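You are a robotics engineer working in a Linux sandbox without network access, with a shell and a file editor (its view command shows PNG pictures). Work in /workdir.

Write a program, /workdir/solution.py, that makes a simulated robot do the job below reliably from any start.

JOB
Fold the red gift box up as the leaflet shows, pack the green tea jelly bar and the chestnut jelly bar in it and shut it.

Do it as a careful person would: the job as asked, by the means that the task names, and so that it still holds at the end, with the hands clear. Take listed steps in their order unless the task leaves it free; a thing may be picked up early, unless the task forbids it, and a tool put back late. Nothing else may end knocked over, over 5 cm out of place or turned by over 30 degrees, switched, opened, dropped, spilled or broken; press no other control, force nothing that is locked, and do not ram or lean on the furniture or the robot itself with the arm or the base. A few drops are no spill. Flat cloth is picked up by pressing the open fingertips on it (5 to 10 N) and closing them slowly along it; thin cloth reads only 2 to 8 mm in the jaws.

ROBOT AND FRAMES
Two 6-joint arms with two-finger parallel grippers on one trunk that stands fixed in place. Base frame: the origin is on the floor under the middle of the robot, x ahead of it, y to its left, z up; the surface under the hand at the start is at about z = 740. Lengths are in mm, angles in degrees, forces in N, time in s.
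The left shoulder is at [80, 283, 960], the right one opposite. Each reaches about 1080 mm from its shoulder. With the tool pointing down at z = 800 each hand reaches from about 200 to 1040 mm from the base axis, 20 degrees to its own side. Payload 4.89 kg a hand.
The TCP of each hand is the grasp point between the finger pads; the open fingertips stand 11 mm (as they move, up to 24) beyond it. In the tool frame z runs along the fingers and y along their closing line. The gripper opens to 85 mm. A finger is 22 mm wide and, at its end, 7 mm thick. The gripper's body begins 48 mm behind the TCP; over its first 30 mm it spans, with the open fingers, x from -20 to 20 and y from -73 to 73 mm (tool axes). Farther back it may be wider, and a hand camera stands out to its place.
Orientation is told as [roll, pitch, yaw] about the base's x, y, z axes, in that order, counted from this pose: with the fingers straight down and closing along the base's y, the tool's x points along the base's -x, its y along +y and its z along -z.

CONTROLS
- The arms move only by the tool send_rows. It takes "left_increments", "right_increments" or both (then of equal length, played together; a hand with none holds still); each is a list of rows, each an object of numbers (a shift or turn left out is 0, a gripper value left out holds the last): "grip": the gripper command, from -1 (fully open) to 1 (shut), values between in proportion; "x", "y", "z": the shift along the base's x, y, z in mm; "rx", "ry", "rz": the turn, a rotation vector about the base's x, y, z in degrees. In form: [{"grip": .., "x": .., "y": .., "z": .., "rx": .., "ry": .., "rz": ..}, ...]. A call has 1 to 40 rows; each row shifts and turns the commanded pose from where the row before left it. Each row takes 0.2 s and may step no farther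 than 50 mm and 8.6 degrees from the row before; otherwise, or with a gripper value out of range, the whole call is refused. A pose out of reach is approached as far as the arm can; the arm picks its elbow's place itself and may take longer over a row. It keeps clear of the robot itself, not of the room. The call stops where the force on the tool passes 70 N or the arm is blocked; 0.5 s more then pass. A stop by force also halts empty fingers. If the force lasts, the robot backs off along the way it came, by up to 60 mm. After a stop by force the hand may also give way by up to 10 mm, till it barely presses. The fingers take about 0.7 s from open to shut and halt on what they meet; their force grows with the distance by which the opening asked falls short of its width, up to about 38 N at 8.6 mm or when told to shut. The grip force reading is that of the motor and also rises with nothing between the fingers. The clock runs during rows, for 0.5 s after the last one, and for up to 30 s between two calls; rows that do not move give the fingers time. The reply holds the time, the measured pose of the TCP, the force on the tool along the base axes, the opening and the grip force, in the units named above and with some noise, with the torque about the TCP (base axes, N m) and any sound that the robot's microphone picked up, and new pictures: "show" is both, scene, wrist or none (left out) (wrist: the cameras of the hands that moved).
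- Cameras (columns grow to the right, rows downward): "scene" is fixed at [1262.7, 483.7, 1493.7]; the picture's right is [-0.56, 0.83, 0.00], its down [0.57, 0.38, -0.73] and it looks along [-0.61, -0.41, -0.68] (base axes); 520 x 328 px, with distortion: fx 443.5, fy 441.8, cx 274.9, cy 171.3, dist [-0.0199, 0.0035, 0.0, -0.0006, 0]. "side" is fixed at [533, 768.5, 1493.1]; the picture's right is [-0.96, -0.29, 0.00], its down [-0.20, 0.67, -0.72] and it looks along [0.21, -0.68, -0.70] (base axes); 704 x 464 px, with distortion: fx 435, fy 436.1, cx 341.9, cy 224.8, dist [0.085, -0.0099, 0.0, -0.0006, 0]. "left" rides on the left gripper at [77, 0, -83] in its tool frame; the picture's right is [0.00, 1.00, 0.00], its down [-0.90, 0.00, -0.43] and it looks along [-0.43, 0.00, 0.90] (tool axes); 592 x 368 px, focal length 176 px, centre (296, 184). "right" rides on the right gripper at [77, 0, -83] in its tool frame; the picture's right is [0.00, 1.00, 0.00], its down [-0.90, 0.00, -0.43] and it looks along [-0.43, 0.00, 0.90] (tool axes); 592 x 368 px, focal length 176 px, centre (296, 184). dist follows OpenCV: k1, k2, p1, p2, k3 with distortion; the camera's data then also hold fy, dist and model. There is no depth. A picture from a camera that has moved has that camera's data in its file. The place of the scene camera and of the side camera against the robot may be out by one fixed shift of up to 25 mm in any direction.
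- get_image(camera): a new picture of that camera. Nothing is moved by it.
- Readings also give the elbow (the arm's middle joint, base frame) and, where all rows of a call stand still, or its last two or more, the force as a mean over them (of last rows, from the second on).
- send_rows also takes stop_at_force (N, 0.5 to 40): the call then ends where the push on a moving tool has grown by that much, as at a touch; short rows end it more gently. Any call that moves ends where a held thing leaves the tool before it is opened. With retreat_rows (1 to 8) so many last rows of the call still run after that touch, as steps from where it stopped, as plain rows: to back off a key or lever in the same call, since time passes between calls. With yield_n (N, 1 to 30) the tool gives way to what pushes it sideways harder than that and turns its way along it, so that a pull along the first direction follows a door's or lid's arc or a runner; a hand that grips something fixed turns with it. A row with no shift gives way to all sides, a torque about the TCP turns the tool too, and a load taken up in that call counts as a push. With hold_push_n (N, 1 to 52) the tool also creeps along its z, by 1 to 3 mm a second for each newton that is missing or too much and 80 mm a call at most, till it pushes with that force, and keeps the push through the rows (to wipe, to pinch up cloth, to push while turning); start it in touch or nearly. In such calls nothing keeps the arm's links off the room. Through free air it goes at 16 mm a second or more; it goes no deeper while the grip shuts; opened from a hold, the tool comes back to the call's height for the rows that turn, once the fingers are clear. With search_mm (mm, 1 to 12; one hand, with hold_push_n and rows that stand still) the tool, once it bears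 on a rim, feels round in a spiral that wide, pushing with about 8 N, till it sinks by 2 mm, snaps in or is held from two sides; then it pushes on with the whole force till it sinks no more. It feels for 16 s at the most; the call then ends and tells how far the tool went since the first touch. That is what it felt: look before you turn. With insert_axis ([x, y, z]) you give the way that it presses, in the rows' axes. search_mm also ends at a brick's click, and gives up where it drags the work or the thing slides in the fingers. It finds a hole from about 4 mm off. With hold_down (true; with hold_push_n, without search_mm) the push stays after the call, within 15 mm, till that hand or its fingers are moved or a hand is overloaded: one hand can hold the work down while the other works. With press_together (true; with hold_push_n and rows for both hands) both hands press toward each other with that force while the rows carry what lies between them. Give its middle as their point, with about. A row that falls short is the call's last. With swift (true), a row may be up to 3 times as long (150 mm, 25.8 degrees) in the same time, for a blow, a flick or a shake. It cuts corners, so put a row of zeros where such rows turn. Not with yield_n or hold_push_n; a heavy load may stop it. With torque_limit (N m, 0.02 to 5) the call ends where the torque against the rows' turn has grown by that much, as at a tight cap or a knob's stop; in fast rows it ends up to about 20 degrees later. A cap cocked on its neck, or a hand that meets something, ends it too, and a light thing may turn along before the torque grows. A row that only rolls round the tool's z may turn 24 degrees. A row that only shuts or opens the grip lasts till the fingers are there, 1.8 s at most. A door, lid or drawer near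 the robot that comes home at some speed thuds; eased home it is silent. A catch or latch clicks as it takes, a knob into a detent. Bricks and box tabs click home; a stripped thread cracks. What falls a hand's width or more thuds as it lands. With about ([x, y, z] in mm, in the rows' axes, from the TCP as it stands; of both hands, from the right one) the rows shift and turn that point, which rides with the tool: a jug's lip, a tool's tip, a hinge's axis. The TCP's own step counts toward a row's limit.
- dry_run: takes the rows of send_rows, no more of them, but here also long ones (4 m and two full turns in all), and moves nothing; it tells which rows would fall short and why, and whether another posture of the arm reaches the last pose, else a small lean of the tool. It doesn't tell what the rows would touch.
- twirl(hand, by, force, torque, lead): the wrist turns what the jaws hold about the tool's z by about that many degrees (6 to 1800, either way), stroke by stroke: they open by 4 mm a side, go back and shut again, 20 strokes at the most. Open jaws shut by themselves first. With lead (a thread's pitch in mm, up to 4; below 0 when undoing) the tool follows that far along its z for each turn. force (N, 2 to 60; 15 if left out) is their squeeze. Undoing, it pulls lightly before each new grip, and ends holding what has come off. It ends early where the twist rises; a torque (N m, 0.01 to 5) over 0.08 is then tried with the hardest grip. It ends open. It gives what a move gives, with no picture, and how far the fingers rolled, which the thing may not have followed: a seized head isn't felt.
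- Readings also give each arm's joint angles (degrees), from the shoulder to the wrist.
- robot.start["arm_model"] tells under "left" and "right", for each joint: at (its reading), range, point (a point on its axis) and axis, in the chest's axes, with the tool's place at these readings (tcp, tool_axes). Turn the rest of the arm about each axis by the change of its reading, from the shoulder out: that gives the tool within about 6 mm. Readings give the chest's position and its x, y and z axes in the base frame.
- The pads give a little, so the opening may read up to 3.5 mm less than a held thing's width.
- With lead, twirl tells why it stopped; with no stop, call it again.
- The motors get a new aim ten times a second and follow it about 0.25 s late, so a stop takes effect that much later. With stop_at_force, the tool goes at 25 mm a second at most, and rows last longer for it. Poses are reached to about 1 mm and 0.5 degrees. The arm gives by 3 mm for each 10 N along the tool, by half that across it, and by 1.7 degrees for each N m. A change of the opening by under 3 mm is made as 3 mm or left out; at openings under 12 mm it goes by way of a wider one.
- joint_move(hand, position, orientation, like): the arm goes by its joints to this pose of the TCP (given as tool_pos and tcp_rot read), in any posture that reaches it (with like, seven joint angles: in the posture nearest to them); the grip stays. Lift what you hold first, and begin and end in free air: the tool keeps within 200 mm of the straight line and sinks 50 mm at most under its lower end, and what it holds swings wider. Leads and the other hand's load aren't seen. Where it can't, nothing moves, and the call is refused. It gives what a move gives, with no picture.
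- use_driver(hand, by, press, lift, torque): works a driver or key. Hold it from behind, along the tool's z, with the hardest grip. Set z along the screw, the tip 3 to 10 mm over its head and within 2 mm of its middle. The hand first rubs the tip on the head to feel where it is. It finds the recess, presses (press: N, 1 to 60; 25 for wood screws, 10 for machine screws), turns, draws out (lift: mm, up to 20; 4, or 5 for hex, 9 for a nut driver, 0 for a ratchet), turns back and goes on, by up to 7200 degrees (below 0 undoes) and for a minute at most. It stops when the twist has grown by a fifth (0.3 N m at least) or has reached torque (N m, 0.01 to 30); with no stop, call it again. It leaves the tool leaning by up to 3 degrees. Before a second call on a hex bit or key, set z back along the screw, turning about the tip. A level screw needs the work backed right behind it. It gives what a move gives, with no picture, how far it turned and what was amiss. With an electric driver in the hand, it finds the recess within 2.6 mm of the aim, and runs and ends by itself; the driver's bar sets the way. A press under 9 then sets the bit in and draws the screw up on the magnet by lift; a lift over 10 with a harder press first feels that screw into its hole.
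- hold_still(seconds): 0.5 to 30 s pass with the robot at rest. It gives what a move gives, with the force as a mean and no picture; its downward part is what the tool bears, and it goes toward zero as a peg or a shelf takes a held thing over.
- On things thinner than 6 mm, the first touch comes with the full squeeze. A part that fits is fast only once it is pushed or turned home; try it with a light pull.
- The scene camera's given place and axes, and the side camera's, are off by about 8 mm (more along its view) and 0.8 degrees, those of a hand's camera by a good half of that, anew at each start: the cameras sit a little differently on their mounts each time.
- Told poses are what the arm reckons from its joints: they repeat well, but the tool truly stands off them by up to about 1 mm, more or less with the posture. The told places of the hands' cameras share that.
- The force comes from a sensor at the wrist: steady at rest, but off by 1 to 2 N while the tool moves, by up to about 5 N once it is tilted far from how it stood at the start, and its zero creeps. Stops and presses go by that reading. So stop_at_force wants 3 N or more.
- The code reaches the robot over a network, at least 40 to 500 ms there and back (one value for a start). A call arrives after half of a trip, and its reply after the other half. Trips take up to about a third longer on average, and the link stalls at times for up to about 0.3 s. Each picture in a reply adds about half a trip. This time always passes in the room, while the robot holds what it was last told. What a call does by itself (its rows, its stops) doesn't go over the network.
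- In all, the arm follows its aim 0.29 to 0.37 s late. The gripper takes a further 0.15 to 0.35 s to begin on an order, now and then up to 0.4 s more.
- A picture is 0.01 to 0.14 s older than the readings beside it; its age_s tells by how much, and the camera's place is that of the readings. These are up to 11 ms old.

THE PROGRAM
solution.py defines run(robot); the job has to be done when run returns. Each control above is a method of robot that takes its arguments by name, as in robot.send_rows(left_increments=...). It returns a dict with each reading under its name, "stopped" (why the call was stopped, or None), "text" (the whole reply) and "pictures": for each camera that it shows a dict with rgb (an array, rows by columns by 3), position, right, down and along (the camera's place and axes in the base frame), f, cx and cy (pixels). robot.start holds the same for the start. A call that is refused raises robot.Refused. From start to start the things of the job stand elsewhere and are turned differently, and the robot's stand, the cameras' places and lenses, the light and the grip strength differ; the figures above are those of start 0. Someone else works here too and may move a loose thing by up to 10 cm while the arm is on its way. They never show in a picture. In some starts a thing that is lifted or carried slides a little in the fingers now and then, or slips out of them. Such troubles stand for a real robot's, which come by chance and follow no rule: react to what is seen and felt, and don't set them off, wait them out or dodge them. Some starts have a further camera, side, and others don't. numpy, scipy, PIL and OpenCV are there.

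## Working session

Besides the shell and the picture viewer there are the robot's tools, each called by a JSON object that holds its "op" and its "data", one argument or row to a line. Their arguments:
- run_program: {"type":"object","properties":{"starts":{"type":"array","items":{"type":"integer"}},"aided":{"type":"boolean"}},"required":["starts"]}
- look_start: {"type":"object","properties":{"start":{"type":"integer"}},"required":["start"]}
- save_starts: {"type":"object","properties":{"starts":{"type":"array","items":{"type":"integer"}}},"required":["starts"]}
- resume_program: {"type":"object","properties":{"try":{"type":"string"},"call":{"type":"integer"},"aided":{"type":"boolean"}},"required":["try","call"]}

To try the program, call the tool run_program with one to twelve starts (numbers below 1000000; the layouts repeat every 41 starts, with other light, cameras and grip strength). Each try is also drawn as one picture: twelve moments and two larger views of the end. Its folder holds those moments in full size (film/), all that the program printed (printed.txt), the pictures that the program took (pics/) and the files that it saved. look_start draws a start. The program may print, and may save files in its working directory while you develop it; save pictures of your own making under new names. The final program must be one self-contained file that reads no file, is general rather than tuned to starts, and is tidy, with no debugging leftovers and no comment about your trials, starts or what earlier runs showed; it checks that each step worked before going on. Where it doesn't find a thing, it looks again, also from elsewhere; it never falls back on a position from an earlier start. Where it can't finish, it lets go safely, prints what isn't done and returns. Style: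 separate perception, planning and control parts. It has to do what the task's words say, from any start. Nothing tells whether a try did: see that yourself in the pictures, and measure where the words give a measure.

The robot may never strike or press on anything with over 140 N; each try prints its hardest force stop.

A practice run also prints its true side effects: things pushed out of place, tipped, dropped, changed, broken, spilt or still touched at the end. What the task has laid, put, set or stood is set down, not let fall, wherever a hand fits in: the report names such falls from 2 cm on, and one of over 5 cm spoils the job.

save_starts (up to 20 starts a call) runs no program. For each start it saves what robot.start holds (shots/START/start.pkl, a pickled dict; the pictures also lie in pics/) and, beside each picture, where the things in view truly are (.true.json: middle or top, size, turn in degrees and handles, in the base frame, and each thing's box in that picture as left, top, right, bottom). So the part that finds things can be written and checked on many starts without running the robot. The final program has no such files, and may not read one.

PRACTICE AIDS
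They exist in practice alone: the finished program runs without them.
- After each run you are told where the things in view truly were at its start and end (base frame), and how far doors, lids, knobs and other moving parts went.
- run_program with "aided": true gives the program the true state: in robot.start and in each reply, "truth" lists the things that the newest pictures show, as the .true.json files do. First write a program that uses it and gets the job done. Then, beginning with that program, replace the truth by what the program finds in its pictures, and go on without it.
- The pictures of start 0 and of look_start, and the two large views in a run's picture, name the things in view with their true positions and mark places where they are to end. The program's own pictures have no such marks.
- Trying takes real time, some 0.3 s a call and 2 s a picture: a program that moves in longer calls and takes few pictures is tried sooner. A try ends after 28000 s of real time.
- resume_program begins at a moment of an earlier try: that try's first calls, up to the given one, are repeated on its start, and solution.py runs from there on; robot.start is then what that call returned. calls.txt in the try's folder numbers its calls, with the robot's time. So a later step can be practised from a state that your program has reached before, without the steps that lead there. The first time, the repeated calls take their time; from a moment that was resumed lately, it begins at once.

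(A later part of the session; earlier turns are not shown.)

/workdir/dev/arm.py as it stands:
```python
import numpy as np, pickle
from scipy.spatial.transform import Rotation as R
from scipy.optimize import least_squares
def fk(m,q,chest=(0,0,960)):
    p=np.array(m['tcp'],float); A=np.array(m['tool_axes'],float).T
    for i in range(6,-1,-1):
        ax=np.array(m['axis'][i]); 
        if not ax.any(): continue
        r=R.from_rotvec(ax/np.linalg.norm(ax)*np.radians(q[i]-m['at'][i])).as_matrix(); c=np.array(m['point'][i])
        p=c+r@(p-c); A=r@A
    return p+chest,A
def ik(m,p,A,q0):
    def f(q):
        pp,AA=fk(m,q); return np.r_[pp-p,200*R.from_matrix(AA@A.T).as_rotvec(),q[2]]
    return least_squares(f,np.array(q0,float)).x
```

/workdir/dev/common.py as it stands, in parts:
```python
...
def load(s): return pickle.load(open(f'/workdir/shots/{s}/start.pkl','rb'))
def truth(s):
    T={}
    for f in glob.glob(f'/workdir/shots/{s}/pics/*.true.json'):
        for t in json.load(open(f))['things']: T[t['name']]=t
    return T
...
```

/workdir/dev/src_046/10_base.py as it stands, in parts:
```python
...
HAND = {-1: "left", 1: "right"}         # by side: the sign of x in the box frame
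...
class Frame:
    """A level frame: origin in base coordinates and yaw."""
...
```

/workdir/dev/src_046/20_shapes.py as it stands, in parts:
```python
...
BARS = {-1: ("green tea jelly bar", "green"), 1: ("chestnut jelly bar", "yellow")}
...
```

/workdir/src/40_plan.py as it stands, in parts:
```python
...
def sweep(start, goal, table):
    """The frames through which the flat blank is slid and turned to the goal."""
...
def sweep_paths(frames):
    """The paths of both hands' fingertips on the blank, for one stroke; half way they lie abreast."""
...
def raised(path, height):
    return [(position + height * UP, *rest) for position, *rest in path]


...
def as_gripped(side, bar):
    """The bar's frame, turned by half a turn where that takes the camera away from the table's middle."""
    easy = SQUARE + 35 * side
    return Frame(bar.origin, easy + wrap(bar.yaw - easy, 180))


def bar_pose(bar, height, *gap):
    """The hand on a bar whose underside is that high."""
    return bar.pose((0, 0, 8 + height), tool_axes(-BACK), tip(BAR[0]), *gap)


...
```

View /workdir/runs/048_start1/film.png

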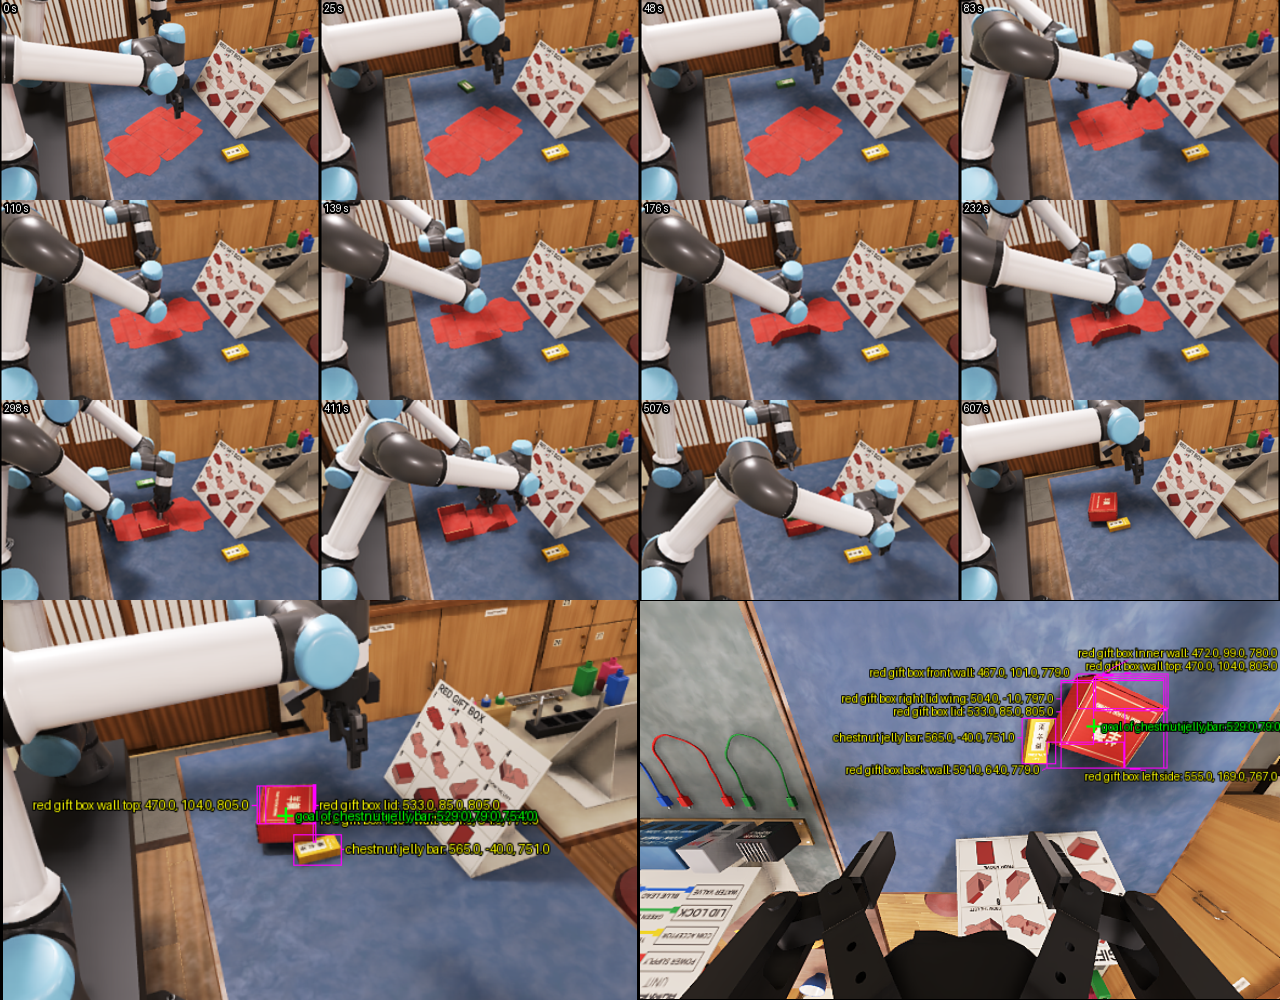

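```bash
cd /workdir; grep -v '^[0-9]' runs/048_start23/log.txt | head -50 | cut -c1-200; for s in 25 8 16 35 1; do echo --- $s; awk '/== 6/{f=1} /== 7/{f=0} f' runs/048_start$s/log.txt | grep -v get_image | cut -c1-200 | sed -n '8,40p'; done
```

```text
== 0 find the box and the bars after call 0 t=0
  height 740.2 near 304.0 places [443.    0.  740.2] [391.    0.  740.2] [481.    0.  740.2] {'left': array([ 2.3, -1.3, -7.2,  0. , -0.4,  0.2]), 'right': array([ 1.9,  2.2, -0.8,  0.1, -0.2,  0.2])}
== 1 lay the blank square to the robot after call 14 t=20.4
  look17 [587.6 -43.9] 20.7 a=1.00 err[-0.4  0.1] -0.3 
  bar17 green [537.  357.2] -147.1 a=0.99 err[-0.   1.2] -0.1
  bar17 yellow [ 690.7 -315.6] -154.5 a=0.88 err[0.7 0.4] -0.5
  look20 [587.4 -45.1] 20.5 a=0.92 err[-0.6 -1.1] -0.5 
  look28 [564.5 -52.6] -1.7 a=1.00 err[-0.5  0.4] 0.3 
  bar28 green [536.9 356.9] -147.4 a=0.99 err[-0.1  0.9] -0.4
  bar28 yellow [ 690.7 -315.8] -154.4 a=0.94 err[0.7 0.2] -0.4
  look31 [564.3 -53.2] -1.9 a=0.92 err[-0.7 -0.2] 0.1 
  look39 [469.3  -0.6] -92.7 a=1.00 err[-0.7  0.4] 0.3 
  bar39 green [536.9 357. ] -147.3 a=1.00 err[-0.1  1. ] -0.3
  bar39 yellow [ 690.8 -315.8] -154.4 a=0.95 err[0.8 0.2] -0.4
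  look42 [468.6  -0.4] -92.7 a=0.94 err[-1.4  0.6] 0.3 
  look50 [459.  -1.] -90.3 a=1.00 err[-1. -0.] -0.3 
  bar50 green [536.8 357.1] -147.2 a=0.99 err[-0.2  1.1] -0.2
  bar50 yellow [ 690.5 -315.6] -154.4 a=0.92 err[0.5 0.4] -0.4
== 2 fold the left side up after call 50 t=76.5
  look53 [458.4  -0.8] -90.5 a=0.94 err[-1.6  0.2] -0.5 
  look60 [446.7   0.4] -90.7 a=0.96 err[-1.3  0.4] 0.3 
  look70 [447.   -0.5] -90.5 a=0.96 err[-1.  -0.5] 0.5 LS=85/84 LF=-34/-33 LB=-37/-36
  look70 [447.1  -0.5] -90.6 a=0.82 err[-0.9 -0.5] 0.4 LS=62/84 LF=-24/-33 LB=-33/-36
== 3 fold the right side up after call 70 t=112.4
  look73 [446.7  -0.6] -90.4 a=0.97 err[-1.3 -0.6] 0.6 
  look78 [446.9  -0.6] -90.4 a=0.98 err[-1.1 -0.6] 0.6 
  look88 [447.3  -0.2] -90.6 a=0.97 err[-0.7 -0.2] 0.4 RS=86/84 RF=-34/-33 RB=-37/-36
  look88 [447.2  -0.2] -90.6 a=0.86 err[-0.8 -0.2] 0.4 RS=63/84 RF=-29/-33 RB=-19/-36
== 4 fold the left ears in after call 88 t=141.4
  look91 [447.3  -0.1] -90.8 a=0.92 err[-0.7 -0.1] 0.2 
  look96 [447.2  -0.2] -90.7 a=0.95 err[-0.8 -0.2] 0.3 
  look105 [448.6  -0.1] -90.8 a=0.96 err[-0.4 -0.1] 0.2 LB=92/91 LF=91/90 LS=85/83
  look105 [448.6  -0.1] -90.8 a=0.96 err[-0.4 -0.1] 0.2 LB=90/91 LF=91/90 LS=85/83
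== 5 fold the right ears in after call 105 t=191.4
  look108 [448.5  -0.4] -90.7 a=0.97 err[-0.5 -0.4] 0.3 
  look113 [448.5  -0.5] -90.6 a=0.96 err[-0.5 -0.5] 0.4 
  look122 [449.5  -0.1] -90.7 a=0.97 err[-0.5 -0.1] 0.3 RB=90/88 RF=91/90 RS=85/83
  look122 [449.5  -0.1] -90.7 a=0.97 err[-0.5 -0.1] 0.3 RB=90/88 RF=90/90 RS=85/83
== 6 fold the front wall over and lock its tabs after call 122 t=241.8
  look125 [449.4  -0.6] -90.4 a=0.95 err[-0.6 -0.6] 0.6 
  look132 [444.4  -0.3] -90.5 a=0.98 err[-0.6 -0.3] 0.5 
  look180 [453.   -1.4] -90.7 a=0.96 err[-0.  -0.4] 0.3 FW=51/51 WT=50/58 IW=59/44 LS=81/83 RS=83/83
  look180 [453.1  -1.4] -90.7 a=0.95 err[ 0.1 -0.4] 0.3 FW=53/51 WT=38/58 IW=69/44 LS=83/83 RS=82/83
  look180 [452.5  -1.3] -90.7 a=0.97 err[-0.5 -0.3] 0.3 FW=46/51 WT=99/58 IW=1/44 LS=83/83 RS=85/83
  look183 [452.8  -2.1] -90.4 a=0.95 err[-0.2 -1.1] 0.6 
  look190 [443.5   0.1] -90.3 a=0.95 err[-1.5 -0.9] 0.7 
  look231 [450.    2.1] -91.0 a=0.96 err[-0.   0.1] 0.0 FW=51/51 WT=50/58 IW=59/48 LS=82/83 RS=87/83
  look231 [450.    2.1] -91.0 a=0.95 err[0.  0.1] 0.0 FW=53/51 WT=38/58 IW=71/48 LS=83/83 RS=84/83
  look231 [450.    2.1] -91.0 a=0.95 err[-0.   0.1] 0.0 FW=51/51 WT=50/58 IW=58/48 LS=83/83 RS=84/83
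  look234 [450.1   1.4] -90.8 a=0.95 err[ 0.1 -0.6] 0.2 
--- 25
148 t=325.1 l[3] [746.0, 6.4, 767.0] F[2.2, 2.1, 12.6] g0.0/26.7 (r F[-1.6, -1.8, 1.3]) 
149 t=327.0 l[5] [746.1, 6.4, 766.8] F[-2.4, 2.0, 23.5] g0.0/23.3 (r F[-1.3, -1.8, 1.3]) 
150 t=328.4 (l F[-2.4, 2.2, 23.5]) r[3] [748.4, -122.6, 977.0] F[-0.8, -1.5, 1.4] g0.0/26.3 
  look151 [695.4   0.5] -91.0 a=0.98 err[0.4 0.5] -0.0 
152 t=332.2 (l F[-2.3, 1.9, 22.9]) r[12] [533.5, -66.5, 874.9] F[-0.2, 0.2, 0.3] g0.0/26.2 
153 t=334.2 (l F[-2.3, 1.8, 23.5]) r[6] [506.9, 3.9, 771.9] F[-0.6, -0.2, 0.2] g0.0/26.8 
154 t=336.2 (l F[-2.2, 1.9, 23.8]) r[6] [507.4, 4.2, 764.2] F[-0.5, 0.0, 0.4] g0.0/27.2 stopped in row 6 (right hand): F
155 t=338.1 (l F[-0.1, 1.0, 21.9]) r[5] [512.8, 3.8, 764.1] F[-12.8, -1.0, 5.9] g0.0/23.1 
156 t=340.6 (l F[1.7, 0.3, 24.2]) r[8] [533.1, 3.1, 804.6] F[-3.3, 0.8, 1.5] g0.0/22.9 
157 t=342.2 (l F[2.2, 0.8, 24.3]) r[4] [503.8, 3.0, 770.1] F[0.0, 0.8, 0.6] g0.0/26.5 
158 t=350.9 (l F[1.7, 0.3, 24.0]) r[39] [643.3, -37.5, 824.2] F[-0.4, 1.0, 2.1] g46.5/0.3 
159 t=352.3 (l F[1.7, 0.4, 23.8]) r[3] [644.2, -37.7, 814.9] F[0.6, 0.2, 3.1] g46.8/0.5 
160 t=355.0 (l F[1.4, 0.1, 24.1]) r[6] [644.8, -37.7, 803.0] F[-2.6, -0.7, 0.8] g30.1/5.8 stopped in row 6 (right hand): the held thing left the tool; the commanded pose is now the measured one
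161 t=357.4 (l F[1.5, 0.6, 24.6]) r[1] [644.8, -38.1, 799.8] F[0.4, 0.7, 2.8] g31.6/0.8 
162 t=361.4 l[16] [640.6, 105.8, 883.5] F[-0.9, -0.8, 0.3] g0.0/26.6 (r F[-0.4, -0.1, 1.5]) 
163 t=365.5 (l F[-0.9, -0.9, -0.3]) r[8] [632.9, -38.3, 787.2] F[-0.4, 0.2, 1.1] g8.4/2.0 stopped in row 8 (right hand): the held thing left the tool; the commanded pose is now the measured one
164 t=366.6 (l F[-0.8, -0.9, -0.4]) r[1] [632.9, -38.2, 787.2] F[-0.5, -0.5, 3.1] g8.4/2.5 
165 t=368.4 l[5] [640.0, 60.8, 826.1] F[-0.3, -0.6, 0.2] g0.0/27.0 (r F[-0.5, -0.3, 3.2]) 
166 t=369.9 (l F[-0.7, -0.2, 0.6]) r[3] [632.8, -38.3, 786.9] F[-0.3, 0.2, 3.4] g8.1/1.9 
167 t=371.5 l[4] [640.1, 60.9, 818.4] F[-2.9, 0.2, 10.1] g0.0/27.1 (r F[0.2, 0.1, 1.8]) 
168 t=372.8 l[2] [640.9, 60.6, 817.2] F[-2.6, -0.3, 14.6] g0.0/26.9 (r F[0.2, -0.3, 0.3]) 
169 t=374.1 l[2] [640.8, 60.8, 816.7] F[-2.1, 1.0, 17.2] g0.0/26.4 (r F[-0.3, -0.4, -0.3]) 
170 t=376.0 (l F[-1.7, 0.6, 17.2]) r[3] [632.0, -38.6, 785.9] F[1.5, -0.3, 0.8] g6.5/6.7 
171 t=377.2 l[2] [640.9, 60.7, 816.4] F[-2.5, 0.9, 19.0] g0.0/26.4 (r F[1.2, -0.5, 0.4]) 
172 t=378.5 l[2] [641.4, 60.8, 815.3] F[-2.3, -1.7, 22.1] g0.0/26.6 (r F[1.9, 0.3, 0.3]) heard: click, click
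173 t=380.2 l[4] [641.2, 126.1, 905.3] F[-1.0, -0.8, -0.5] g0.0/26.1 (r F[0.1, 0.0, 0.4]) 
174 t=382.6 (l F[-1.4, -1.1, -0.5]) r[8] [634.2, -38.4, 883.8] F[-0.1, -0.4, 0.4] g30.1/0.0 
175 t=386.1 l[13] [750.1, 121.3, 976.2] F[-1.7, -0.7, -0.8] g0.0/26.8 r[13] [749.9, -122.7, 976.3] F[-0.7, -1.3, 1.0] g0.0/25.7 
  look177 [698.1   0.4] -90.7 a=0.98 err[1.1 0.4] 0.3 FW=89/90 WT=87/87 IW=92/92 LS=88/89 RS=91/89
  look177 [698.2   0.4] -90.7 a=0.99 err[1.2 0.4] 0.3 FW=89/90 WT=35/87 IW=72/92 LS=86/89 RS=92/89
  look177 [697.9   0.3] -90.6 a=0.88 err[0.9 0.3] 0.4 FW=106/90 WT=-2/87 IW=-1/92 LS=86/89 RS=87/89
--- 8
107 t=225.2 (l F[-6.8, 0.9, 24.8]) r[3] [648.8, -122.5, 976.0] F[-0.4, 0.2, 0.2] g0.0/19.3 
  look108 [595.1  -0.3] -90.3 a=0.98 err[0.1 0.7] 0.7 
109 t=228.7 (l F[-4.6, 0.2, 24.4]) r[12] [435.8, -69.7, 874.8] F[-0.1, -0.1, 0.2] g0.0/19.1 
110 t=230.7 (l F[-4.5, 0.0, 24.5]) r[6] [408.1, 1.4, 771.6] F[0.1, 0.5, 0.3] g0.0/19.1 
111 t=232.6 (l F[-4.6, 0.5, 24.8]) r[6] [406.6, 0.5, 763.9] F[-0.2, 0.0, 0.3] g0.0/20.0 stopped in row 6 (right hand): F
112 t=234.4 (l F[-2.4, 0.1, 23.6]) r[5] [413.6, 0.4, 763.9] F[-11.1, -0.4, 6.2] g0.0/13.9 
113 t=236.8 (l F[0.2, -0.5, 22.5]) r[8] [434.7, 0.8, 804.5] F[-3.1, 0.7, 1.5] g0.0/14.5 
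114 t=238.4 (l F[0.5, -0.1, 23.0]) r[4] [405.4, 0.6, 769.6] F[-0.1, 0.0, -0.2] g0.0/19.2 
115 t=247.0 (l F[0.2, -0.3, 23.1]) r[39] [544.3, -39.1, 824.9] F[0.3, 1.0, 2.0] g46.4/0.5 
116 t=248.4 (l F[0.1, -0.5, 23.2]) r[3] [546.2, -39.3, 815.2] F[0.3, 0.6, 3.2] g46.4/1.5 
117 t=250.8 (l F[0.2, -0.2, 23.0]) r[6] [546.6, -39.1, 803.9] F[0.4, 0.7, 2.3] g30.9/0.8 stopped in row 6 (right hand): the held thing left the tool; the commanded pose is now the measured one
118 t=251.8 (l F[0.1, -0.6, 23.0]) r[1] [546.0, -39.4, 800.5] F[0.3, 1.6, 6.7] g30.9/0.7 
119 t=255.8 l[16] [539.3, 103.7, 885.5] F[-0.2, -0.4, -0.3] g0.0/19.2 (r F[-0.3, 0.0, 1.8]) 
120 t=259.1 (l F[0.0, -0.7, -0.2]) r[8] [534.1, -40.1, 785.6] F[-0.6, -0.7, 3.5] g8.4/2.0 
121 t=260.9 l[5] [539.0, 59.5, 825.7] F[-0.2, 0.0, -0.3] g0.0/19.0 (r F[0.0, -0.1, 2.7]) 
122 t=262.2 (l F[-0.3, -0.1, -0.4]) r[3] [534.1, -40.0, 785.1] F[-0.2, 0.0, 2.5] g8.4/2.1 
123 t=263.9 l[4] [540.3, 59.4, 817.9] F[-2.6, 0.6, 9.8] g0.0/19.1 (r F[0.2, 0.1, 1.3]) 
124 t=265.1 l[2] [540.5, 59.3, 817.2] F[-3.1, 0.5, 13.8] g0.0/19.6 (r F[0.0, 0.2, 0.2]) 
125 t=266.3 l[2] [541.1, 59.5, 816.5] F[-3.8, 0.3, 16.9] g0.0/18.7 (r F[-0.2, 0.0, 0.1]) 
126 t=268.1 (l F[-2.2, -0.2, 15.8]) r[3] [534.0, -40.0, 784.1] F[-2.2, 0.8, 0.0] g6.3/5.8 
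127 t=269.3 l[2] [541.5, 59.4, 816.1] F[-1.6, 1.9, 17.3] g0.0/19.2 (r F[-1.1, 0.5, 0.2]) 
128 t=270.5 l[2] [541.6, 59.3, 815.3] F[-2.0, 2.5, 21.3] g0.0/19.3 (r F[0.0, 0.9, 0.0]) heard: click, click
129 t=272.1 l[4] [540.0, 123.8, 904.8] F[0.3, -0.7, -0.8] g0.0/19.3 (r F[0.2, -0.4, 0.0]) 
130 t=274.5 (l F[0.3, -0.5, -0.6]) r[8] [536.1, -40.5, 882.6] F[0.3, 0.2, 0.0] g30.0/0.1 
131 t=277.9 l[13] [650.3, 120.6, 976.5] F[-0.3, 0.2, -0.4] g0.0/19.3 r[13] [650.9, -123.0, 975.5] F[-0.3, -0.2, 0.2] g0.0/18.5 
  look133 [597.6  -0.5] -90.1 a=0.99 err[-0.4  0.5] -0.1 FW=89/90 WT=87/87 IW=92/92 LS=90/89 RS=90/89
  look133 [597.7  -0.5] -90.1 a=0.99 err[-0.3  0.5] -0.1 FW=89/90 WT=35/87 IW=71/92 LS=90/89 RS=91/89
  look133 [597.4  -0.5] -90.0 a=0.88 err[-0.6  0.5] -0.0 FW=107/90 WT=-1/87 IW=-1/92 LS=86/89 RS=87/89
--- 16
122 t=252.5 (l F[-5.7, 1.3, 24.8]) r[3] [639.7, -118.3, 976.7] F[-0.6, -1.6, 1.8] g0.0/28.1 
  look123 [585.1  -0.1] -86.1 a=0.98 err[-1.9 -0.1] -0.1 
124 t=255.7 (l F[-5.6, 1.4, 25.2]) r[11] [430.7, -80.7, 874.3] F[1.1, 0.0, 0.3] g0.0/28.5 
125 t=257.7 (l F[-5.7, 0.9, 24.5]) r[6] [397.8, -12.9, 771.1] F[0.4, -0.2, 0.9] g0.0/28.5 
126 t=259.6 (l F[-5.3, 1.0, 24.8]) r[6] [397.4, -12.4, 763.9] F[0.8, 0.0, 0.7] g0.0/28.7 stopped in row 6 (right hand): F
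127 t=261.4 (l F[-4.4, 0.7, 24.0]) r[5] [404.9, -12.4, 763.6] F[-5.7, -1.3, 6.8] g0.0/24.9 
128 t=262.6 (l F[-1.8, 0.5, 23.2]) r[2] [405.9, -12.4, 763.9] F[-11.0, -0.9, 7.9] g0.0/24.8 
129 t=264.9 (l F[-1.0, -0.1, 23.3]) r[8] [425.4, -11.4, 804.1] F[-3.9, -0.2, 2.7] g0.0/24.9 
130 t=266.5 (l F[-1.2, -0.4, 23.5]) r[4] [397.7, -13.0, 770.0] F[1.1, -0.3, 0.4] g0.0/28.1 
131 t=275.1 (l F[-0.9, -0.3, 23.2]) r[39] [538.0, -43.4, 823.6] F[0.6, -0.5, 2.0] g45.9/0.2 
132 t=276.4 (l F[-1.0, -0.4, 23.4]) r[3] [540.1, -43.3, 815.0] F[0.9, -0.2, 3.6] g46.5/0.9 
133 t=278.7 (l F[-1.2, -0.3, 24.0]) r[6] [541.4, -43.1, 804.9] F[1.0, 0.6, 2.9] g30.7/1.7 stopped in row 6 (right hand): the held thing left the tool; the commanded pose is now the measured one
134 t=279.8 (l F[-0.9, -0.3, 23.2]) r[2] [540.6, -43.4, 801.4] F[1.2, -0.1, 7.5] g30.7/0.9 
135 t=283.8 l[16] [523.3, 99.9, 886.0] F[-0.7, -1.1, -1.3] g0.0/24.4 (r F[1.4, -0.3, 2.7]) 
136 t=287.0 (l F[-0.7, -1.4, -1.0]) r[8] [529.0, -44.1, 785.2] F[-0.8, -0.3, 3.9] g8.4/3.1 
137 t=288.8 l[5] [527.3, 55.6, 825.1] F[-1.0, -0.8, -0.8] g0.0/24.8 (r F[0.0, 0.5, 2.3]) 
138 t=290.1 (l F[-0.8, -0.8, -0.7]) r[3] [529.3, -44.2, 785.0] F[0.2, 0.1, 2.4] g8.4/2.4 
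139 t=291.7 l[4] [528.1, 55.5, 818.3] F[-3.4, 1.5, 10.2] g0.0/25.1 (r F[0.9, -0.6, 1.2]) 
140 t=292.9 l[2] [528.9, 55.7, 817.2] F[-3.4, 0.2, 14.3] g0.0/25.0 (r F[1.3, -0.4, 0.6]) 
141 t=294.3 l[2] [529.1, 55.8, 817.5] F[-1.5, 1.0, 4.6] g0.0/24.9 (r F[0.3, -0.1, 2.0]) stopped in row 2 (right hand): the held thing left the tool; the commanded pose is now the measured one
142 t=295.9 l[4] [529.2, 55.7, 816.5] F[-4.3, 1.6, 18.9] g0.0/24.6 (r F[1.4, -0.3, 0.1]) 
143 t=298.1 (l F[-3.2, 1.2, 17.7]) r[3] [528.6, -44.3, 784.8] F[1.7, -0.6, 0.8] g6.5/7.0 
144 t=299.3 l[2] [529.2, 55.7, 815.6] F[-0.7, -0.1, 19.1] g0.0/24.6 (r F[1.2, -0.4, 0.8]) 
145 t=300.5 l[2] [529.6, 55.7, 815.4] F[-3.4, 1.6, 23.3] g0.0/24.4 (r F[1.9, -0.9, 0.7]) heard: click, click
146 t=302.0 l[4] [523.1, 119.7, 903.6] F[-1.2, -1.2, -0.8] g0.0/25.1 (r F[1.2, -0.2, 0.6]) 
147 t=304.4 (l F[-0.7, -1.0, -1.0]) r[8] [530.6, -44.4, 883.0] F[0.8, -0.3, 0.5] g30.1/0.1 
148 t=307.9 l[14] [642.2, 126.9, 975.3] F[-0.8, -1.7, -1.3] g0.0/24.5 r[14] [643.3, -118.5, 974.9] F[-0.3, -1.7, 1.6] g0.0/27.5 
  look150 [587.6  -0.6] -86.2 a=1.00 err[-1.4 -0.6] -0.2 FW=90/90 WT=87/86 IW=92/93 LS=88/89 RS=92/89
  look150 [587.7  -0.6] -86.2 a=0.99 err[-1.3 -0.6] -0.2 FW=89/90 WT=36/86 IW=72/93 LS=88/89 RS=92/89
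  look150 [587.5  -0.7] -86.2 a=0.85 err[-1.5 -0.7] -0.2 FW=108/90 WT=-1/86 IW=-1/93 LS=87/89 RS=88/89
--- 35
133 t=313.3 (l F[-6.0, 1.5, 23.2]) r[3] [705.7, -119.8, 976.7] F[0.1, -0.2, 0.4] g0.0/29.4 
  look134 [651.1  -0.6] -86.7 a=0.95 err[-0.9 -0.6] 0.3 
135 t=317.1 (l F[-5.0, 1.1, 23.2]) r[11] [495.0, -79.6, 874.9] F[-0.1, -0.6, -0.1] g0.0/29.2 
136 t=319.4 (l F[-5.0, 0.9, 23.2]) r[6] [462.8, -11.3, 771.3] F[-0.6, 0.1, 0.5] g0.0/28.8 
137 t=321.5 (l F[-4.7, 1.2, 23.2]) r[6] [462.8, -11.3, 764.2] F[-0.5, -0.3, 0.4] g0.0/28.9 stopped in row 6 (right hand): F
138 t=323.6 (l F[-2.6, 0.5, 22.1]) r[5] [470.3, -11.1, 764.2] F[-9.9, -0.4, 6.3] g0.0/25.8 
139 t=326.2 (l F[-0.2, -0.2, 24.3]) r[8] [490.6, -10.0, 805.0] F[-4.4, -1.7, 1.2] g0.0/25.7 
140 t=328.1 (l F[-0.4, -0.4, 24.4]) r[4] [462.5, -11.5, 770.1] F[-0.4, -0.5, 0.5] g0.0/28.7 
141 t=336.9 (l F[-0.3, 0.0, 24.4]) r[39] [603.0, -43.9, 824.8] F[-0.1, 0.6, 1.3] g45.9/0.3 
142 t=338.6 (l F[-0.1, -0.2, 24.3]) r[3] [604.3, -43.5, 815.7] F[0.0, -1.0, 3.0] g46.5/0.7 
143 t=341.2 (l F[-0.2, 0.0, 24.5]) r[6] [605.7, -43.4, 804.9] F[0.3, -0.8, 3.4] g30.4/0.3 stopped in row 6 (right hand): the held thing left the tool; the commanded pose is now the measured one
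144 t=342.4 (l F[0.0, 0.0, 24.2]) r[1] [604.8, -43.4, 801.2] F[-0.2, 0.4, 7.6] g30.7/1.0 
145 t=346.7 l[16] [590.3, 100.2, 885.2] F[-0.2, 0.7, -0.6] g0.0/28.8 (r F[-0.5, -0.5, 1.9]) 
146 t=350.2 (l F[-0.2, 0.6, -0.7]) r[8] [593.3, -43.4, 785.6] F[-0.9, -0.6, 4.5] g8.1/2.7 
147 t=352.2 l[5] [591.7, 55.0, 826.0] F[-0.6, 0.7, 0.2] g0.0/29.0 (r F[-0.6, 0.2, 3.9]) 
148 t=353.8 (l F[-0.4, 0.8, 0.0]) r[3] [593.3, -43.4, 785.4] F[-0.6, 0.3, 3.7] g8.1/2.5 
149 t=355.6 l[4] [592.9, 55.8, 818.1] F[-2.0, 0.4, 7.7] g0.0/28.4 (r F[-1.1, 0.6, 2.6]) 
150 t=357.1 l[2] [593.2, 55.9, 817.5] F[-3.2, 0.7, 13.5] g0.0/28.5 (r F[-1.3, 0.6, 1.1]) 
151 t=358.5 l[2] [593.8, 56.0, 816.5] F[-3.3, 0.9, 15.1] g0.0/28.7 (r F[-0.9, 0.2, 0.8]) 
152 t=361.1 (l F[-2.3, 0.8, 14.4]) r[3] [593.0, -43.5, 784.7] F[0.8, -0.2, 0.5] g6.5/6.3 
153 t=362.5 l[2] [594.2, 56.0, 816.0] F[-2.2, 1.8, 16.2] g0.0/29.3 (r F[1.1, -0.5, 0.8]) 
154 t=364.0 l[2] [594.4, 55.9, 815.3] F[-2.4, 2.1, 19.1] g0.0/28.7 (r F[1.2, -0.4, 0.7]) 
155 t=365.4 l[2] [594.6, 55.9, 814.9] F[-3.4, 2.5, 22.9] g0.0/29.0 (r F[1.4, -0.3, 0.8]) heard: click, click
156 t=367.4 l[4] [589.3, 120.4, 904.5] F[-0.5, 0.3, -0.4] g0.0/28.9 (r F[-0.5, -0.8, 0.8]) 
157 t=370.0 (l F[-0.3, 0.3, -0.9]) r[8] [595.5, -44.0, 883.5] F[-0.7, -0.2, -0.2] g30.1/0.0 
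158 t=373.8 l[14] [707.4, 125.5, 976.6] F[-0.3, 0.7, -0.8] g0.0/28.4 r[14] [707.7, -119.7, 975.7] F[0.2, 0.6, -0.5] g0.0/27.5 
  look160 [653.4  -0.8] -86.9 a=0.97 err[-0.6 -0.8] 0.1 FW=89/90 WT=87/87 IW=92/92 LS=88/89 RS=91/89
  look160 [653.5  -0.8] -86.9 a=0.98 err[-0.5 -0.8] 0.1 FW=89/90 WT=36/87 IW=72/92 LS=87/89 RS=91/89
  look160 [653.3  -0.9] -86.8 a=0.84 err[-0.7 -0.9] 0.2 FW=108/90 WT=-1/87 IW=-1/92 LS=87/89 RS=87/89
--- 1
145 t=285.0 (l F[-5.9, 2.3, 22.9]) r[3] [587.4, -120.9, 975.4] F[-0.4, -1.0, -0.2] g0.0/25.2 
  look146 [533.    1.5] -89.6 a=0.98 err[-2.   0.5] 0.4 
147 t=288.3 (l F[-5.4, 1.6, 22.8]) r[12] [373.4, -68.9, 873.1] F[0.1, -0.3, 0.5] g0.0/24.9 
148 t=290.2 (l F[-4.3, 1.5, 23.0]) r[6] [345.3, 1.1, 770.4] F[0.4, 0.2, 0.3] g0.0/24.9 
149 t=292.1 (l F[-3.8, 1.5, 23.0]) r[6] [344.6, -0.1, 763.1] F[0.4, 0.4, 0.5] g0.0/25.4 stopped in row 6 (right hand): F
150 t=293.8 (l F[-3.2, 1.5, 24.6]) r[5] [352.2, 0.9, 763.0] F[-7.8, 0.8, 6.7] g0.0/20.8 
151 t=296.1 (l F[0.0, 1.3, 23.9]) r[8] [372.8, 0.5, 803.6] F[-3.7, -0.3, 2.0] g0.0/21.3 
152 t=297.5 (l F[-1.2, 1.0, 24.1]) r[4] [344.0, 0.3, 769.3] F[0.3, 0.0, 0.5] g0.0/25.2 
153 t=306.0 (l F[-1.3, 0.8, 23.6]) r[39] [483.6, -39.3, 823.1] F[0.7, 1.4, 1.6] g46.5/0.2 
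154 t=307.3 (l F[-1.5, 0.7, 24.8]) r[3] [484.2, -39.6, 813.8] F[0.9, 0.4, 2.9] g46.5/0.6 
155 t=309.5 (l F[-1.1, 0.6, 24.3]) r[6] [486.3, -39.3, 803.3] F[-0.1, -0.2, 2.9] g30.4/0.1 stopped in row 6 (right hand): the held thing left the tool; the commanded pose is now the measured one
156 t=310.4 (l F[-1.1, 0.6, 24.3]) r[1] [485.7, -38.8, 799.2] F[0.7, 0.0, 6.8] g30.7/0.4 
157 t=314.3 l[16] [477.1, 106.3, 884.4] F[0.7, 0.6, -1.3] g0.0/24.6 (r F[0.6, 0.8, 2.1]) 
158 t=317.1 (l F[0.8, 0.4, -1.3]) r[8] [473.3, -38.4, 784.9] F[1.4, 0.2, 2.3] g9.9/0.9 
159 t=318.8 l[5] [478.5, 59.8, 824.7] F[0.1, 1.2, -0.9] g0.0/25.6 (r F[0.3, 0.2, 0.3]) 
160 t=320.1 (l F[0.0, 1.2, -1.0]) r[3] [473.5, -39.3, 783.1] F[0.4, 0.1, 0.3] g7.3/2.7 
161 t=321.6 l[4] [477.5, 60.3, 817.8] F[-2.1, -1.2, 11.0] g0.0/24.7 (r F[0.0, 0.6, 0.4]) 
162 t=323.1 l[2] [478.1, 60.6, 816.5] F[0.3, 0.6, 2.5] g0.0/24.9 (r F[-0.3, 0.7, 0.1]) heard: click, click | stopped in row 2 (right hand): the held thing left the tool; the commanded pose is now the 
163 t=324.4 l[3] [478.5, 60.3, 815.6] F[-2.2, 1.2, 14.3] g0.0/25.1 (r F[1.4, 0.6, -0.5]) 
164 t=325.8 l[4] [478.2, 125.3, 902.2] F[-0.3, 0.5, -1.6] g0.0/24.8 (r F[0.5, 0.1, 0.1]) 
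165 t=328.1 (l F[0.3, 0.4, -0.8]) r[8] [474.5, -39.0, 881.6] F[0.0, 0.3, 0.3] g30.4/0.1 
166 t=331.4 l[13] [589.8, 124.4, 974.4] F[0.3, 0.9, -1.2] g0.0/24.8 r[13] [590.0, -120.3, 973.3] F[-0.5, -0.9, -0.4] g0.0/25.2 
  look168 [535.5   0.8] -89.5 a=0.99 err[-0.5  0.8] 0.5 FW=90/90 WT=87/86 IW=92/93 LS=88/89 RS=90/89
  look168 [535.5   0.8] -89.5 a=0.99 err[-0.5  0.8] 0.5 FW=90/90 WT=35/86 IW=71/93 LS=88/89 RS=90/89
  look168 [535.4   0.8] -89.5 a=0.84 err[-0.6  0.8] 0.5 FW=107/90 WT=-1/86 IW=-1/93 LS=86/89 RS=84/89
```

```bash
cd /workdir; cat dev/common.py; python3 - <<'E'
import pickle,json,glob,numpy as np
st=pickle.load(open('shots/31/start.pkl','rb')); m=st['arm_model']['left']
for k in m: print(k,m[k])
print(open(sorted(glob.glob('shots/13/pics/*.true.json'))[0]).read()[:1500])
E
grep -h "out of reach" runs/048_start13/log.txt | head -1 | cut -c150-
```

```text
import pickle, json, glob, numpy as np, cv2
from PIL import Image
def load(s): return pickle.load(open(f'/workdir/shots/{s}/start.pkl','rb'))
def truth(s):
    T={}
    for f in glob.glob(f'/workdir/shots/{s}/pics/*.true.json'):
        for t in json.load(open(f))['things']: T[t['name']]=t
    return T
def rays(p,uv):
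    uv=np.asarray(uv,float).reshape(-1,1,2)
    K=np.array([[p['f'],0,p['cx']],[0,p.get('fy',p['f']),p['cy']],[0,0,1]])
    n=cv2.undistortPoints(uv,K,np.asarray(p.get('dist',np.zeros(5)),float)).reshape(-1,2)
    return n[:,:1]*np.array(p['right'])+n[:,1:]*np.array(p['down'])+np.array(p['along'])
def onz(p,uv,z):
    r=rays(p,uv); o=np.array(p['position']); return o+r*((z-o[2])/r[:,2:])
def proj(p,X):
    X=np.asarray(X,float).reshape(-1,3)-np.array(p['position'])
    c=np.stack([X@np.array(p['right']),X@np.array(p['down']),X@np.array(p['along'])],1)
    x=c[:,0]/c[:,2]; y=c[:,1]/c[:,2]
    d=p.get('dist')
    if d is not None:
        r2=x*x+y*y; k=1+d[0]*r2+d[1]*r2*r2
        x,y=x*k+2*d[2]*x*y+d[3]*(r2+2*x*x), y*k+d[2]*(r2+2*y*y)+2*d[3]*x*y
    return np.stack([x*p['f']+p['cx'],y*p.get('fy',p['f'])+p['cy']],1)
at [0.33, 10.92, 0.0, 102.07, 112.98, 89.97, 0.26]
range [[-170.0, 170.0], [-95.0, 112.0], [0.0, 0.0], [2.0, 164.0], [-66.0, 273.0], [-170.0, 170.0], [-175.0, 175.0]]
point [[60.0, 420.0, 0.0], [59.2, 282.0, 0.0], [59.2, 282.0, 0.0], [140.5, 412.5, 417.3], [501.3, 410.4, 264.1], [500.6, 283.4, 264.1], [600.6, 282.8, 164.1]]
axis [[0.0, 0.0, -1.0], [0.0058, 1.0, 0.0], [0.0, 0.0, 0.0], [0.0058, 1.0, 0.0], [-0.0058, -1.0, 0.0], [1.0, -0.0058, -0.0002], [0.0002, 0.0006, 1.0]]
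slides [False, False, False, False, False, False, False]
tcp [600.5, 282.7, 22.1]
tool_axes [[-1.0, 0.0014, 0.0002], [0.0014, 1.0, -0.0006], [-0.0002, -0.0006, -1.0]]
{"time_s": 0.0, "things": [{"name": "red gift box", "centre": [805.0, -89.0, 741.0], "size": [182.0, 129.0, 2.0], "yaw": -6.0, "tilt": 0, "foot_top_z": [740.0, 742.0], "box": [159, 193, 216, 251]}, {"name": "green tea jelly bar", "centre": [847.0, 365.0, 751.0], "size": [52.0, 100.0, 23.0], "yaw": -87.0, "tilt": 0, "foot_top_z": [740.0, 763.0], "box": [355, 225, 376, 261]}, {"name": "red gift box inside", "top": [805.0, -88.0, 742.0], "size": [156.0, 96.0], "yaw": -6.0}, {"name": "chestnut jelly bar", "centre": [743.0, -345.0, 751.0], "size": [52.0, 100.0, 23.0], "yaw": 71.0, "tilt": 0, "foot_top_z": [740.0, 763.0], "box": [55, 185, 97, 229]}, {"name": "red gift box left front ear", "centre": [680.0, -169.0, 741.0], "handles": [[688.0, -193.0, 741.0]], "moves": "turns", "axis": [-1.0, 0.1, 0.0], "pivot": [682.0, -140.0, 741.0], "now": -0.0, "shut_open": [90.0, 0.0], "box": [128, 172, 160, 193]}, {"name": "red gift box inner wall", "centre": [790.0, -236.0, 741.0], "handles": [[789.0, -253.0, 741.0]], "moves": "turns", "axis": [-1.0, 0.1, 0.0], "pivot": [793.0, -210.0, 741.0], "now": -0.0, "shut_open": [90.0, 0.0], "box": [113, 191, 153, 248]}, {"name": "red gift box wall top", "centre": [793.0, -208.0, 741.0], "moves": "turns", "axis": [-1.0, 0.1, 0.0], "pivot": [793.0, -205.0, 741.0], "now": -0.0, "shut_open": [90.0, 0.0], "box": [135, 192, 155, 249]}, {"name": "red gift box front wall", "centre": [796.0, -180.0, 741.0], "moves": "turns", "axis": [-1.0, 0.1, 0.0], "pivot": [
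proached as far as the arm can: row 15 (row 15: joint 3 at its end (1 is at the shoulder); short by 12.0 mm and 6.0 degrees)
```

```bash
cd /workdir; cat > dev/t_reach2.py <<'E'
import sys,pickle,glob; sys.path.insert(0,'dev')
exec(''.join(open(f).read() for f in sorted(glob.glob('src/[1-4]*.py'))))
from arm import *; from common import *
st=load(31); M=st['arm_model']
np.set_printoptions(suppress=True,precision=0,linewidth=200)
def elbow(hand,path):
    m=M[hand]; q=np.array(st[hand+'_joint angles'],float); w=999; j7=0
    for p,A,*_ in path:
        q=ik(m,p,A,q); e=np.linalg.norm(fk(m,q)[0]-p); w=min(w,-e if e>1 else abs(q[3])); j7=max(j7,abs(q[6]))
        if abs(q[3])<15: q[3]=15
    return np.array([w,j7])
class T:
    near=0
    def far(s,y): return y*0+5000
for s in range(40):
    t=truth(s); b=t.get('red gift box')
    if not b: print(s,'no box'); continue
    box=Frame((*b['centre'][:2],740),b['yaw']); fr=sweep(box,Frame((min(690,max(590,b['centre'][0]-120)),0,740),-90),T()); P=sweep_paths(fr)
    line=f"{s} {box.origin[:2]} {box.yaw:5.0f}"
    for h in P: line+=f" {h[0]} up{elbow(h,raised(P[h][:1],float(sys.argv[1])))} on{elbow(h,P[h])} end{elbow(h,raised(P[h][-1:],120))[:1]}"
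    for side,(n,c) in BARS.items():
        if n in t:
            bar=as_gripped(side,Frame((*t[n]['centre'][:2],740),t[n]['yaw'])); line+=f" | {bar.origin[:2]} {elbow(HAND[side],[bar_pose(bar,170)])}"
    print(line)
E
python3 dev/t_reach2.py 120
```

```text
0 [637. 124.]  -113 l up[96. 88.] on[100.  88.] end[110.] r up[92. 32.] on[95. 77.] end[97.] | [737. 449.] [84. 62.] | [ 839. -317.] [60.  8.]
1 [577. -79.]   119 l up[76. 96.] on[80. 96.] end[118.] r up[125.  16.] on[94. 95.] end[89.] | [592. 279.] [107.  71.] | [ 812. -312.] [66.  3.]
2 [671. 177.]   145 l up[ 80. 112.] on[ 84. 112.] end[119.] r up[84.  4.] on[78. 81.] end[74.] | [503. 429.] [123.  23.] | [ 753. -145.] [70. 88.]
3 [ 607. -129.]    16 l up[99. 15.] on[88. 82.] end[84.] r up[ 95. 100.] on[ 99. 100.] end[121.] | [590. 303.] [108.  42.] | [ 511. -358.] [121.  57.]
4 [791. 100.]    93 l up[ 27. 120.] on[ 37. 120.] end[105.] r up[75.  4.] on[41. 99.] end[34.] | [771. 308.] [76. 15.] | [ 803. -213.] [ 63. 110.]
5 [ 714. -118.]   114 l up[32. 98.] on[40. 98.] end[107.] r up[107.  21.] on[81. 99.] end[76.] | [615. 281.] [103.  30.] | [ 753. -346.] [80. 10.]
6 [712. -41.]    66 l up[95.  7.] on[74. 93.] end[69.] r up[ 57. 109.] on[ 62. 109.] end[114.] | [507. 234.] [117.  23.] | [ 665. -354.] [97. 67.]
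7 [ 699. -117.]   -17 l up[88.  5.] on[ 88. 101.] end[84.] r up[ 68. 111.] on[ 73. 111.] end[115.] | [806. 291.] [ 67. 112.] | [ 863. -400.] [55. 25.]
8 [569. -59.]   -92 l up[102.  55.] on[106.  58.] end[105.] r up[112.  64.] on[108.  64.] end[104.] | [668. 280.] [95. 44.] | [ 671. -312.] [95. 53.]
9 [684. 161.]   135 l up[ 77. 110.] on[ 82. 110.] end[119.] r up[84.  7.] on[73. 88.] end[68.] | [870. 488.] [52. 54.] | [ 778. -169.] [66. 22.]
10 [641.  70.]  -135 l up[86. 94.] on[91. 94.] end[113.] r up[100.  23.] on[96. 88.] end[91.] | [693. 382.] [93. 53.] | [ 732. -303.] [83. 65.]
11 [ 633. -106.]   -63 l up[95. 31.] on[98. 79.] end[96.] r up[95. 88.] on[99. 88.] end[110.] | [752. 193.] [ 74. 116.] | [ 831. -411.] [ 63. 105.]
12 [728.  47.]   116 l up[ 53. 109.] on[ 59. 109.] end[112.] r up[92.  7.] on[71. 93.] end[66.] | [823. 298.] [63. 83.] | [ 952. -231.] [-5. 88.]
13 [805. -89.]    -6 l up[74.  0.] on[ 67. 104.] end[62.] r up[ 19. 117.] on[ 31. 117.] end[102.] | [847. 365.] [59.  3.] | [ 743. -345.] [82. 14.]
14 [749. 112.]  -171 l up[ 49. 117.] on[ 55. 117.] end[110.] r up[81.  2.] on[ 80. 102.] end[76.] | [803. 362.] [70. 39.] | [ 779. -350.] [75. 18.]
15 [561. -88.]   115 l up[77. 96.] on[82. 96.] end[119.] r up[128.  16.] on[95. 96.] end[90.] | [749. 269.] [79. 19.] | [ 702. -338.] [90. 39.]
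16 [ 652. -103.]   175 l up[ 46. 107.] on[ 52. 107.] end[116.] r up[117.   6.] on[ 84. 107.] end[79.] | [778. 272.] [73. 95.] | [ 565. -388.] [114.  20.]
17 [691.  18.]   119 l up[ 61. 105.] on[ 66. 105.] end[114.] r up[100.  10.] on[79. 93.] end[74.] | [662. 312.] [97. 43.] | [ 600. -334.] [108.  40.]
18 [751. -21.]     6 l up[92.  4.] on[ 75. 109.] end[71.] r up[ 31. 118.] on[ 39. 118.] end[110.] | [624. 299.] [103.  51.] | [ 755. -274.] [78. 12.]
19 [721. 146.]   100 l up[ 62. 116.] on[ 67. 116.] end[117.] r up[81.  1.] on[58. 96.] end[52.] | [813. 426.] [ 68. 108.] | [758. -68.] [61. 96.]
20 [ 832. -123.]    58 l up[63.  4.] on[43. 93.] end[36.] r up[ 13. 115.] on[ 27. 115.] end[100.] | [759. 221.] [74. 61.] | [ 835. -398.] [ 62. 121.]
21 [788. -35.]    38 l up[81. 20.] on[62. 95.] end[56.] r up[ 40. 101.] on[ 46. 101.] end[102.] | [688. 282.] [91. 14.] | [ 649. -288.] [98. 84.]
22 [ 651. -139.]   -10 l up[93.  7.] on[ 88. 101.] end[83.] r up[ 77. 118.] on[ 81. 118.] end[115.] | [726. 308.] [ 85. 106.] | [ 716. -414.] [89. 81.]
23 [588. -44.]    21 l up[111.  14.] on[94. 84.] end[90.] r up[90. 98.] on[94. 98.] end[120.] | [537. 356.] [118.  66.] | [ 690. -316.] [ 92. 119.]
24 [822. 107.]   146 l up[ 32. 107.] on[ 40. 107.] end[97.] r up[66. 14.] on[54. 86.] end[48.] | [810. 412.] [ 69. 132.] | [ 808. -269.] [ 65. 113.]
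25 [749. -32.]    96 l up[ 34. 105.] on[ 42. 105.] end[107.] r up[96. 13.] on[ 61. 103.] end[56.] | [897. 218.] [ 34. 117.] | [ 660. -280.] [96.  4.]
26 [664.  10.]  -165 l up[ 68. 103.] on[ 73. 103.] end[115.] r up[105.  11.] on[ 88. 102.] end[83.] | [809. 260.] [65. 32.] | [ 850. -279.] [ 55. 102.]
27 [ 787. -135.]    92 l up[-22. 105.] on[-17. 105.] end[97.] r up[97. 15.] on[ 58. 107.] end[52.] | [666. 162.] [88. 58.] | [ 983. -408.] [-10.  72.]
28 [723. -34.]   -27 l up[93. 14.] on[90. 93.] end[86.] r up[ 57. 103.] on[ 63. 103.] end[112.] | [669. 282.] [94. 13.] | [ 890. -278.] [42. 84.]
29 [605. -62.]   -99 l up[93. 63.] on[97. 63.] end[106.] r up[110.  57.] on[107.  64.] end[103.] | [733. 216.] [ 79. 110.] | [ 668. -427.] [97. 72.]
30 [746.   4.]    47 l up[92. 22.] on[71. 95.] end[67.] r up[49. 98.] on[55. 98.] end[107.] | [758. 301.] [78. 29.] | [ 713. -286.] [87. 82.]
31 [682.  48.]    47 l up[106.  24.] on[84. 96.] end[79.] r up[62. 94.] on[67. 94.] end[112.] | [771. 240.] [ 73. 120.] | [ 747. -274.] [79. 87.]
32 [761. -65.]    69 l up[84.  8.] on[57. 99.] end[52.] r up[ 45. 110.] on[ 51. 110.] end[109.] | [937. 262.] [13. 98.] | [ 771. -404.] [77.  7.]
33 [739.   4.]   -80 l up[83. 52.] on[87. 65.] end[98.] r up[72. 72.] on[76. 72.] end[101.] | [848. 332.] [58. 11.] | [ 858. -227.] [49. 12.]
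34 [768. 172.]  -125 l up[ 64. 101.] on[ 69. 101.] end[102.] r up[65. 22.] on[69. 81.] end[85.] | [861. 371.] [55. 23.] | [ 855. -308.] [55. 51.]
35 [789. -78.]   165 l up[30. 86.] on[38. 86.] end[93.] r up[87. 38.] on[72. 92.] end[67.] | [681. 325.] [94. 43.] | [ 727. -337.] [85. 92.]
36 [ 650. -123.]   -18 l up[95.  3.] on[ 88. 100.] end[84.] r up[ 80. 110.] on[ 85. 110.] end[115.] | [716. 309.] [87. 46.] | [ 758. -353.] [80. 54.]
37 [736. -24.]   -82 l up[80. 52.] on[84. 64.] end[99.] r up[76. 72.] on[80. 72.] end[102.] | [752. 291.] [79. 24.] | [ 812. -282.] [65. 47.]
38 [791. -21.]    37 l up[82. 21.] on[62. 95.] end[56.] r up[ 37. 100.] on[ 44. 100.] end[100.] | [911. 293.] [34. 77.] | [ 622. -242.] [101.  41.]
39 [745.  -8.]  -178 l up[ 37. 109.] on[ 44. 109.] end[111.] r up[95.  8.] on[ 77. 108.] end[72.] | [807. 307.] [67. 57.] | [ 535. -218.] [112.  26.]
```

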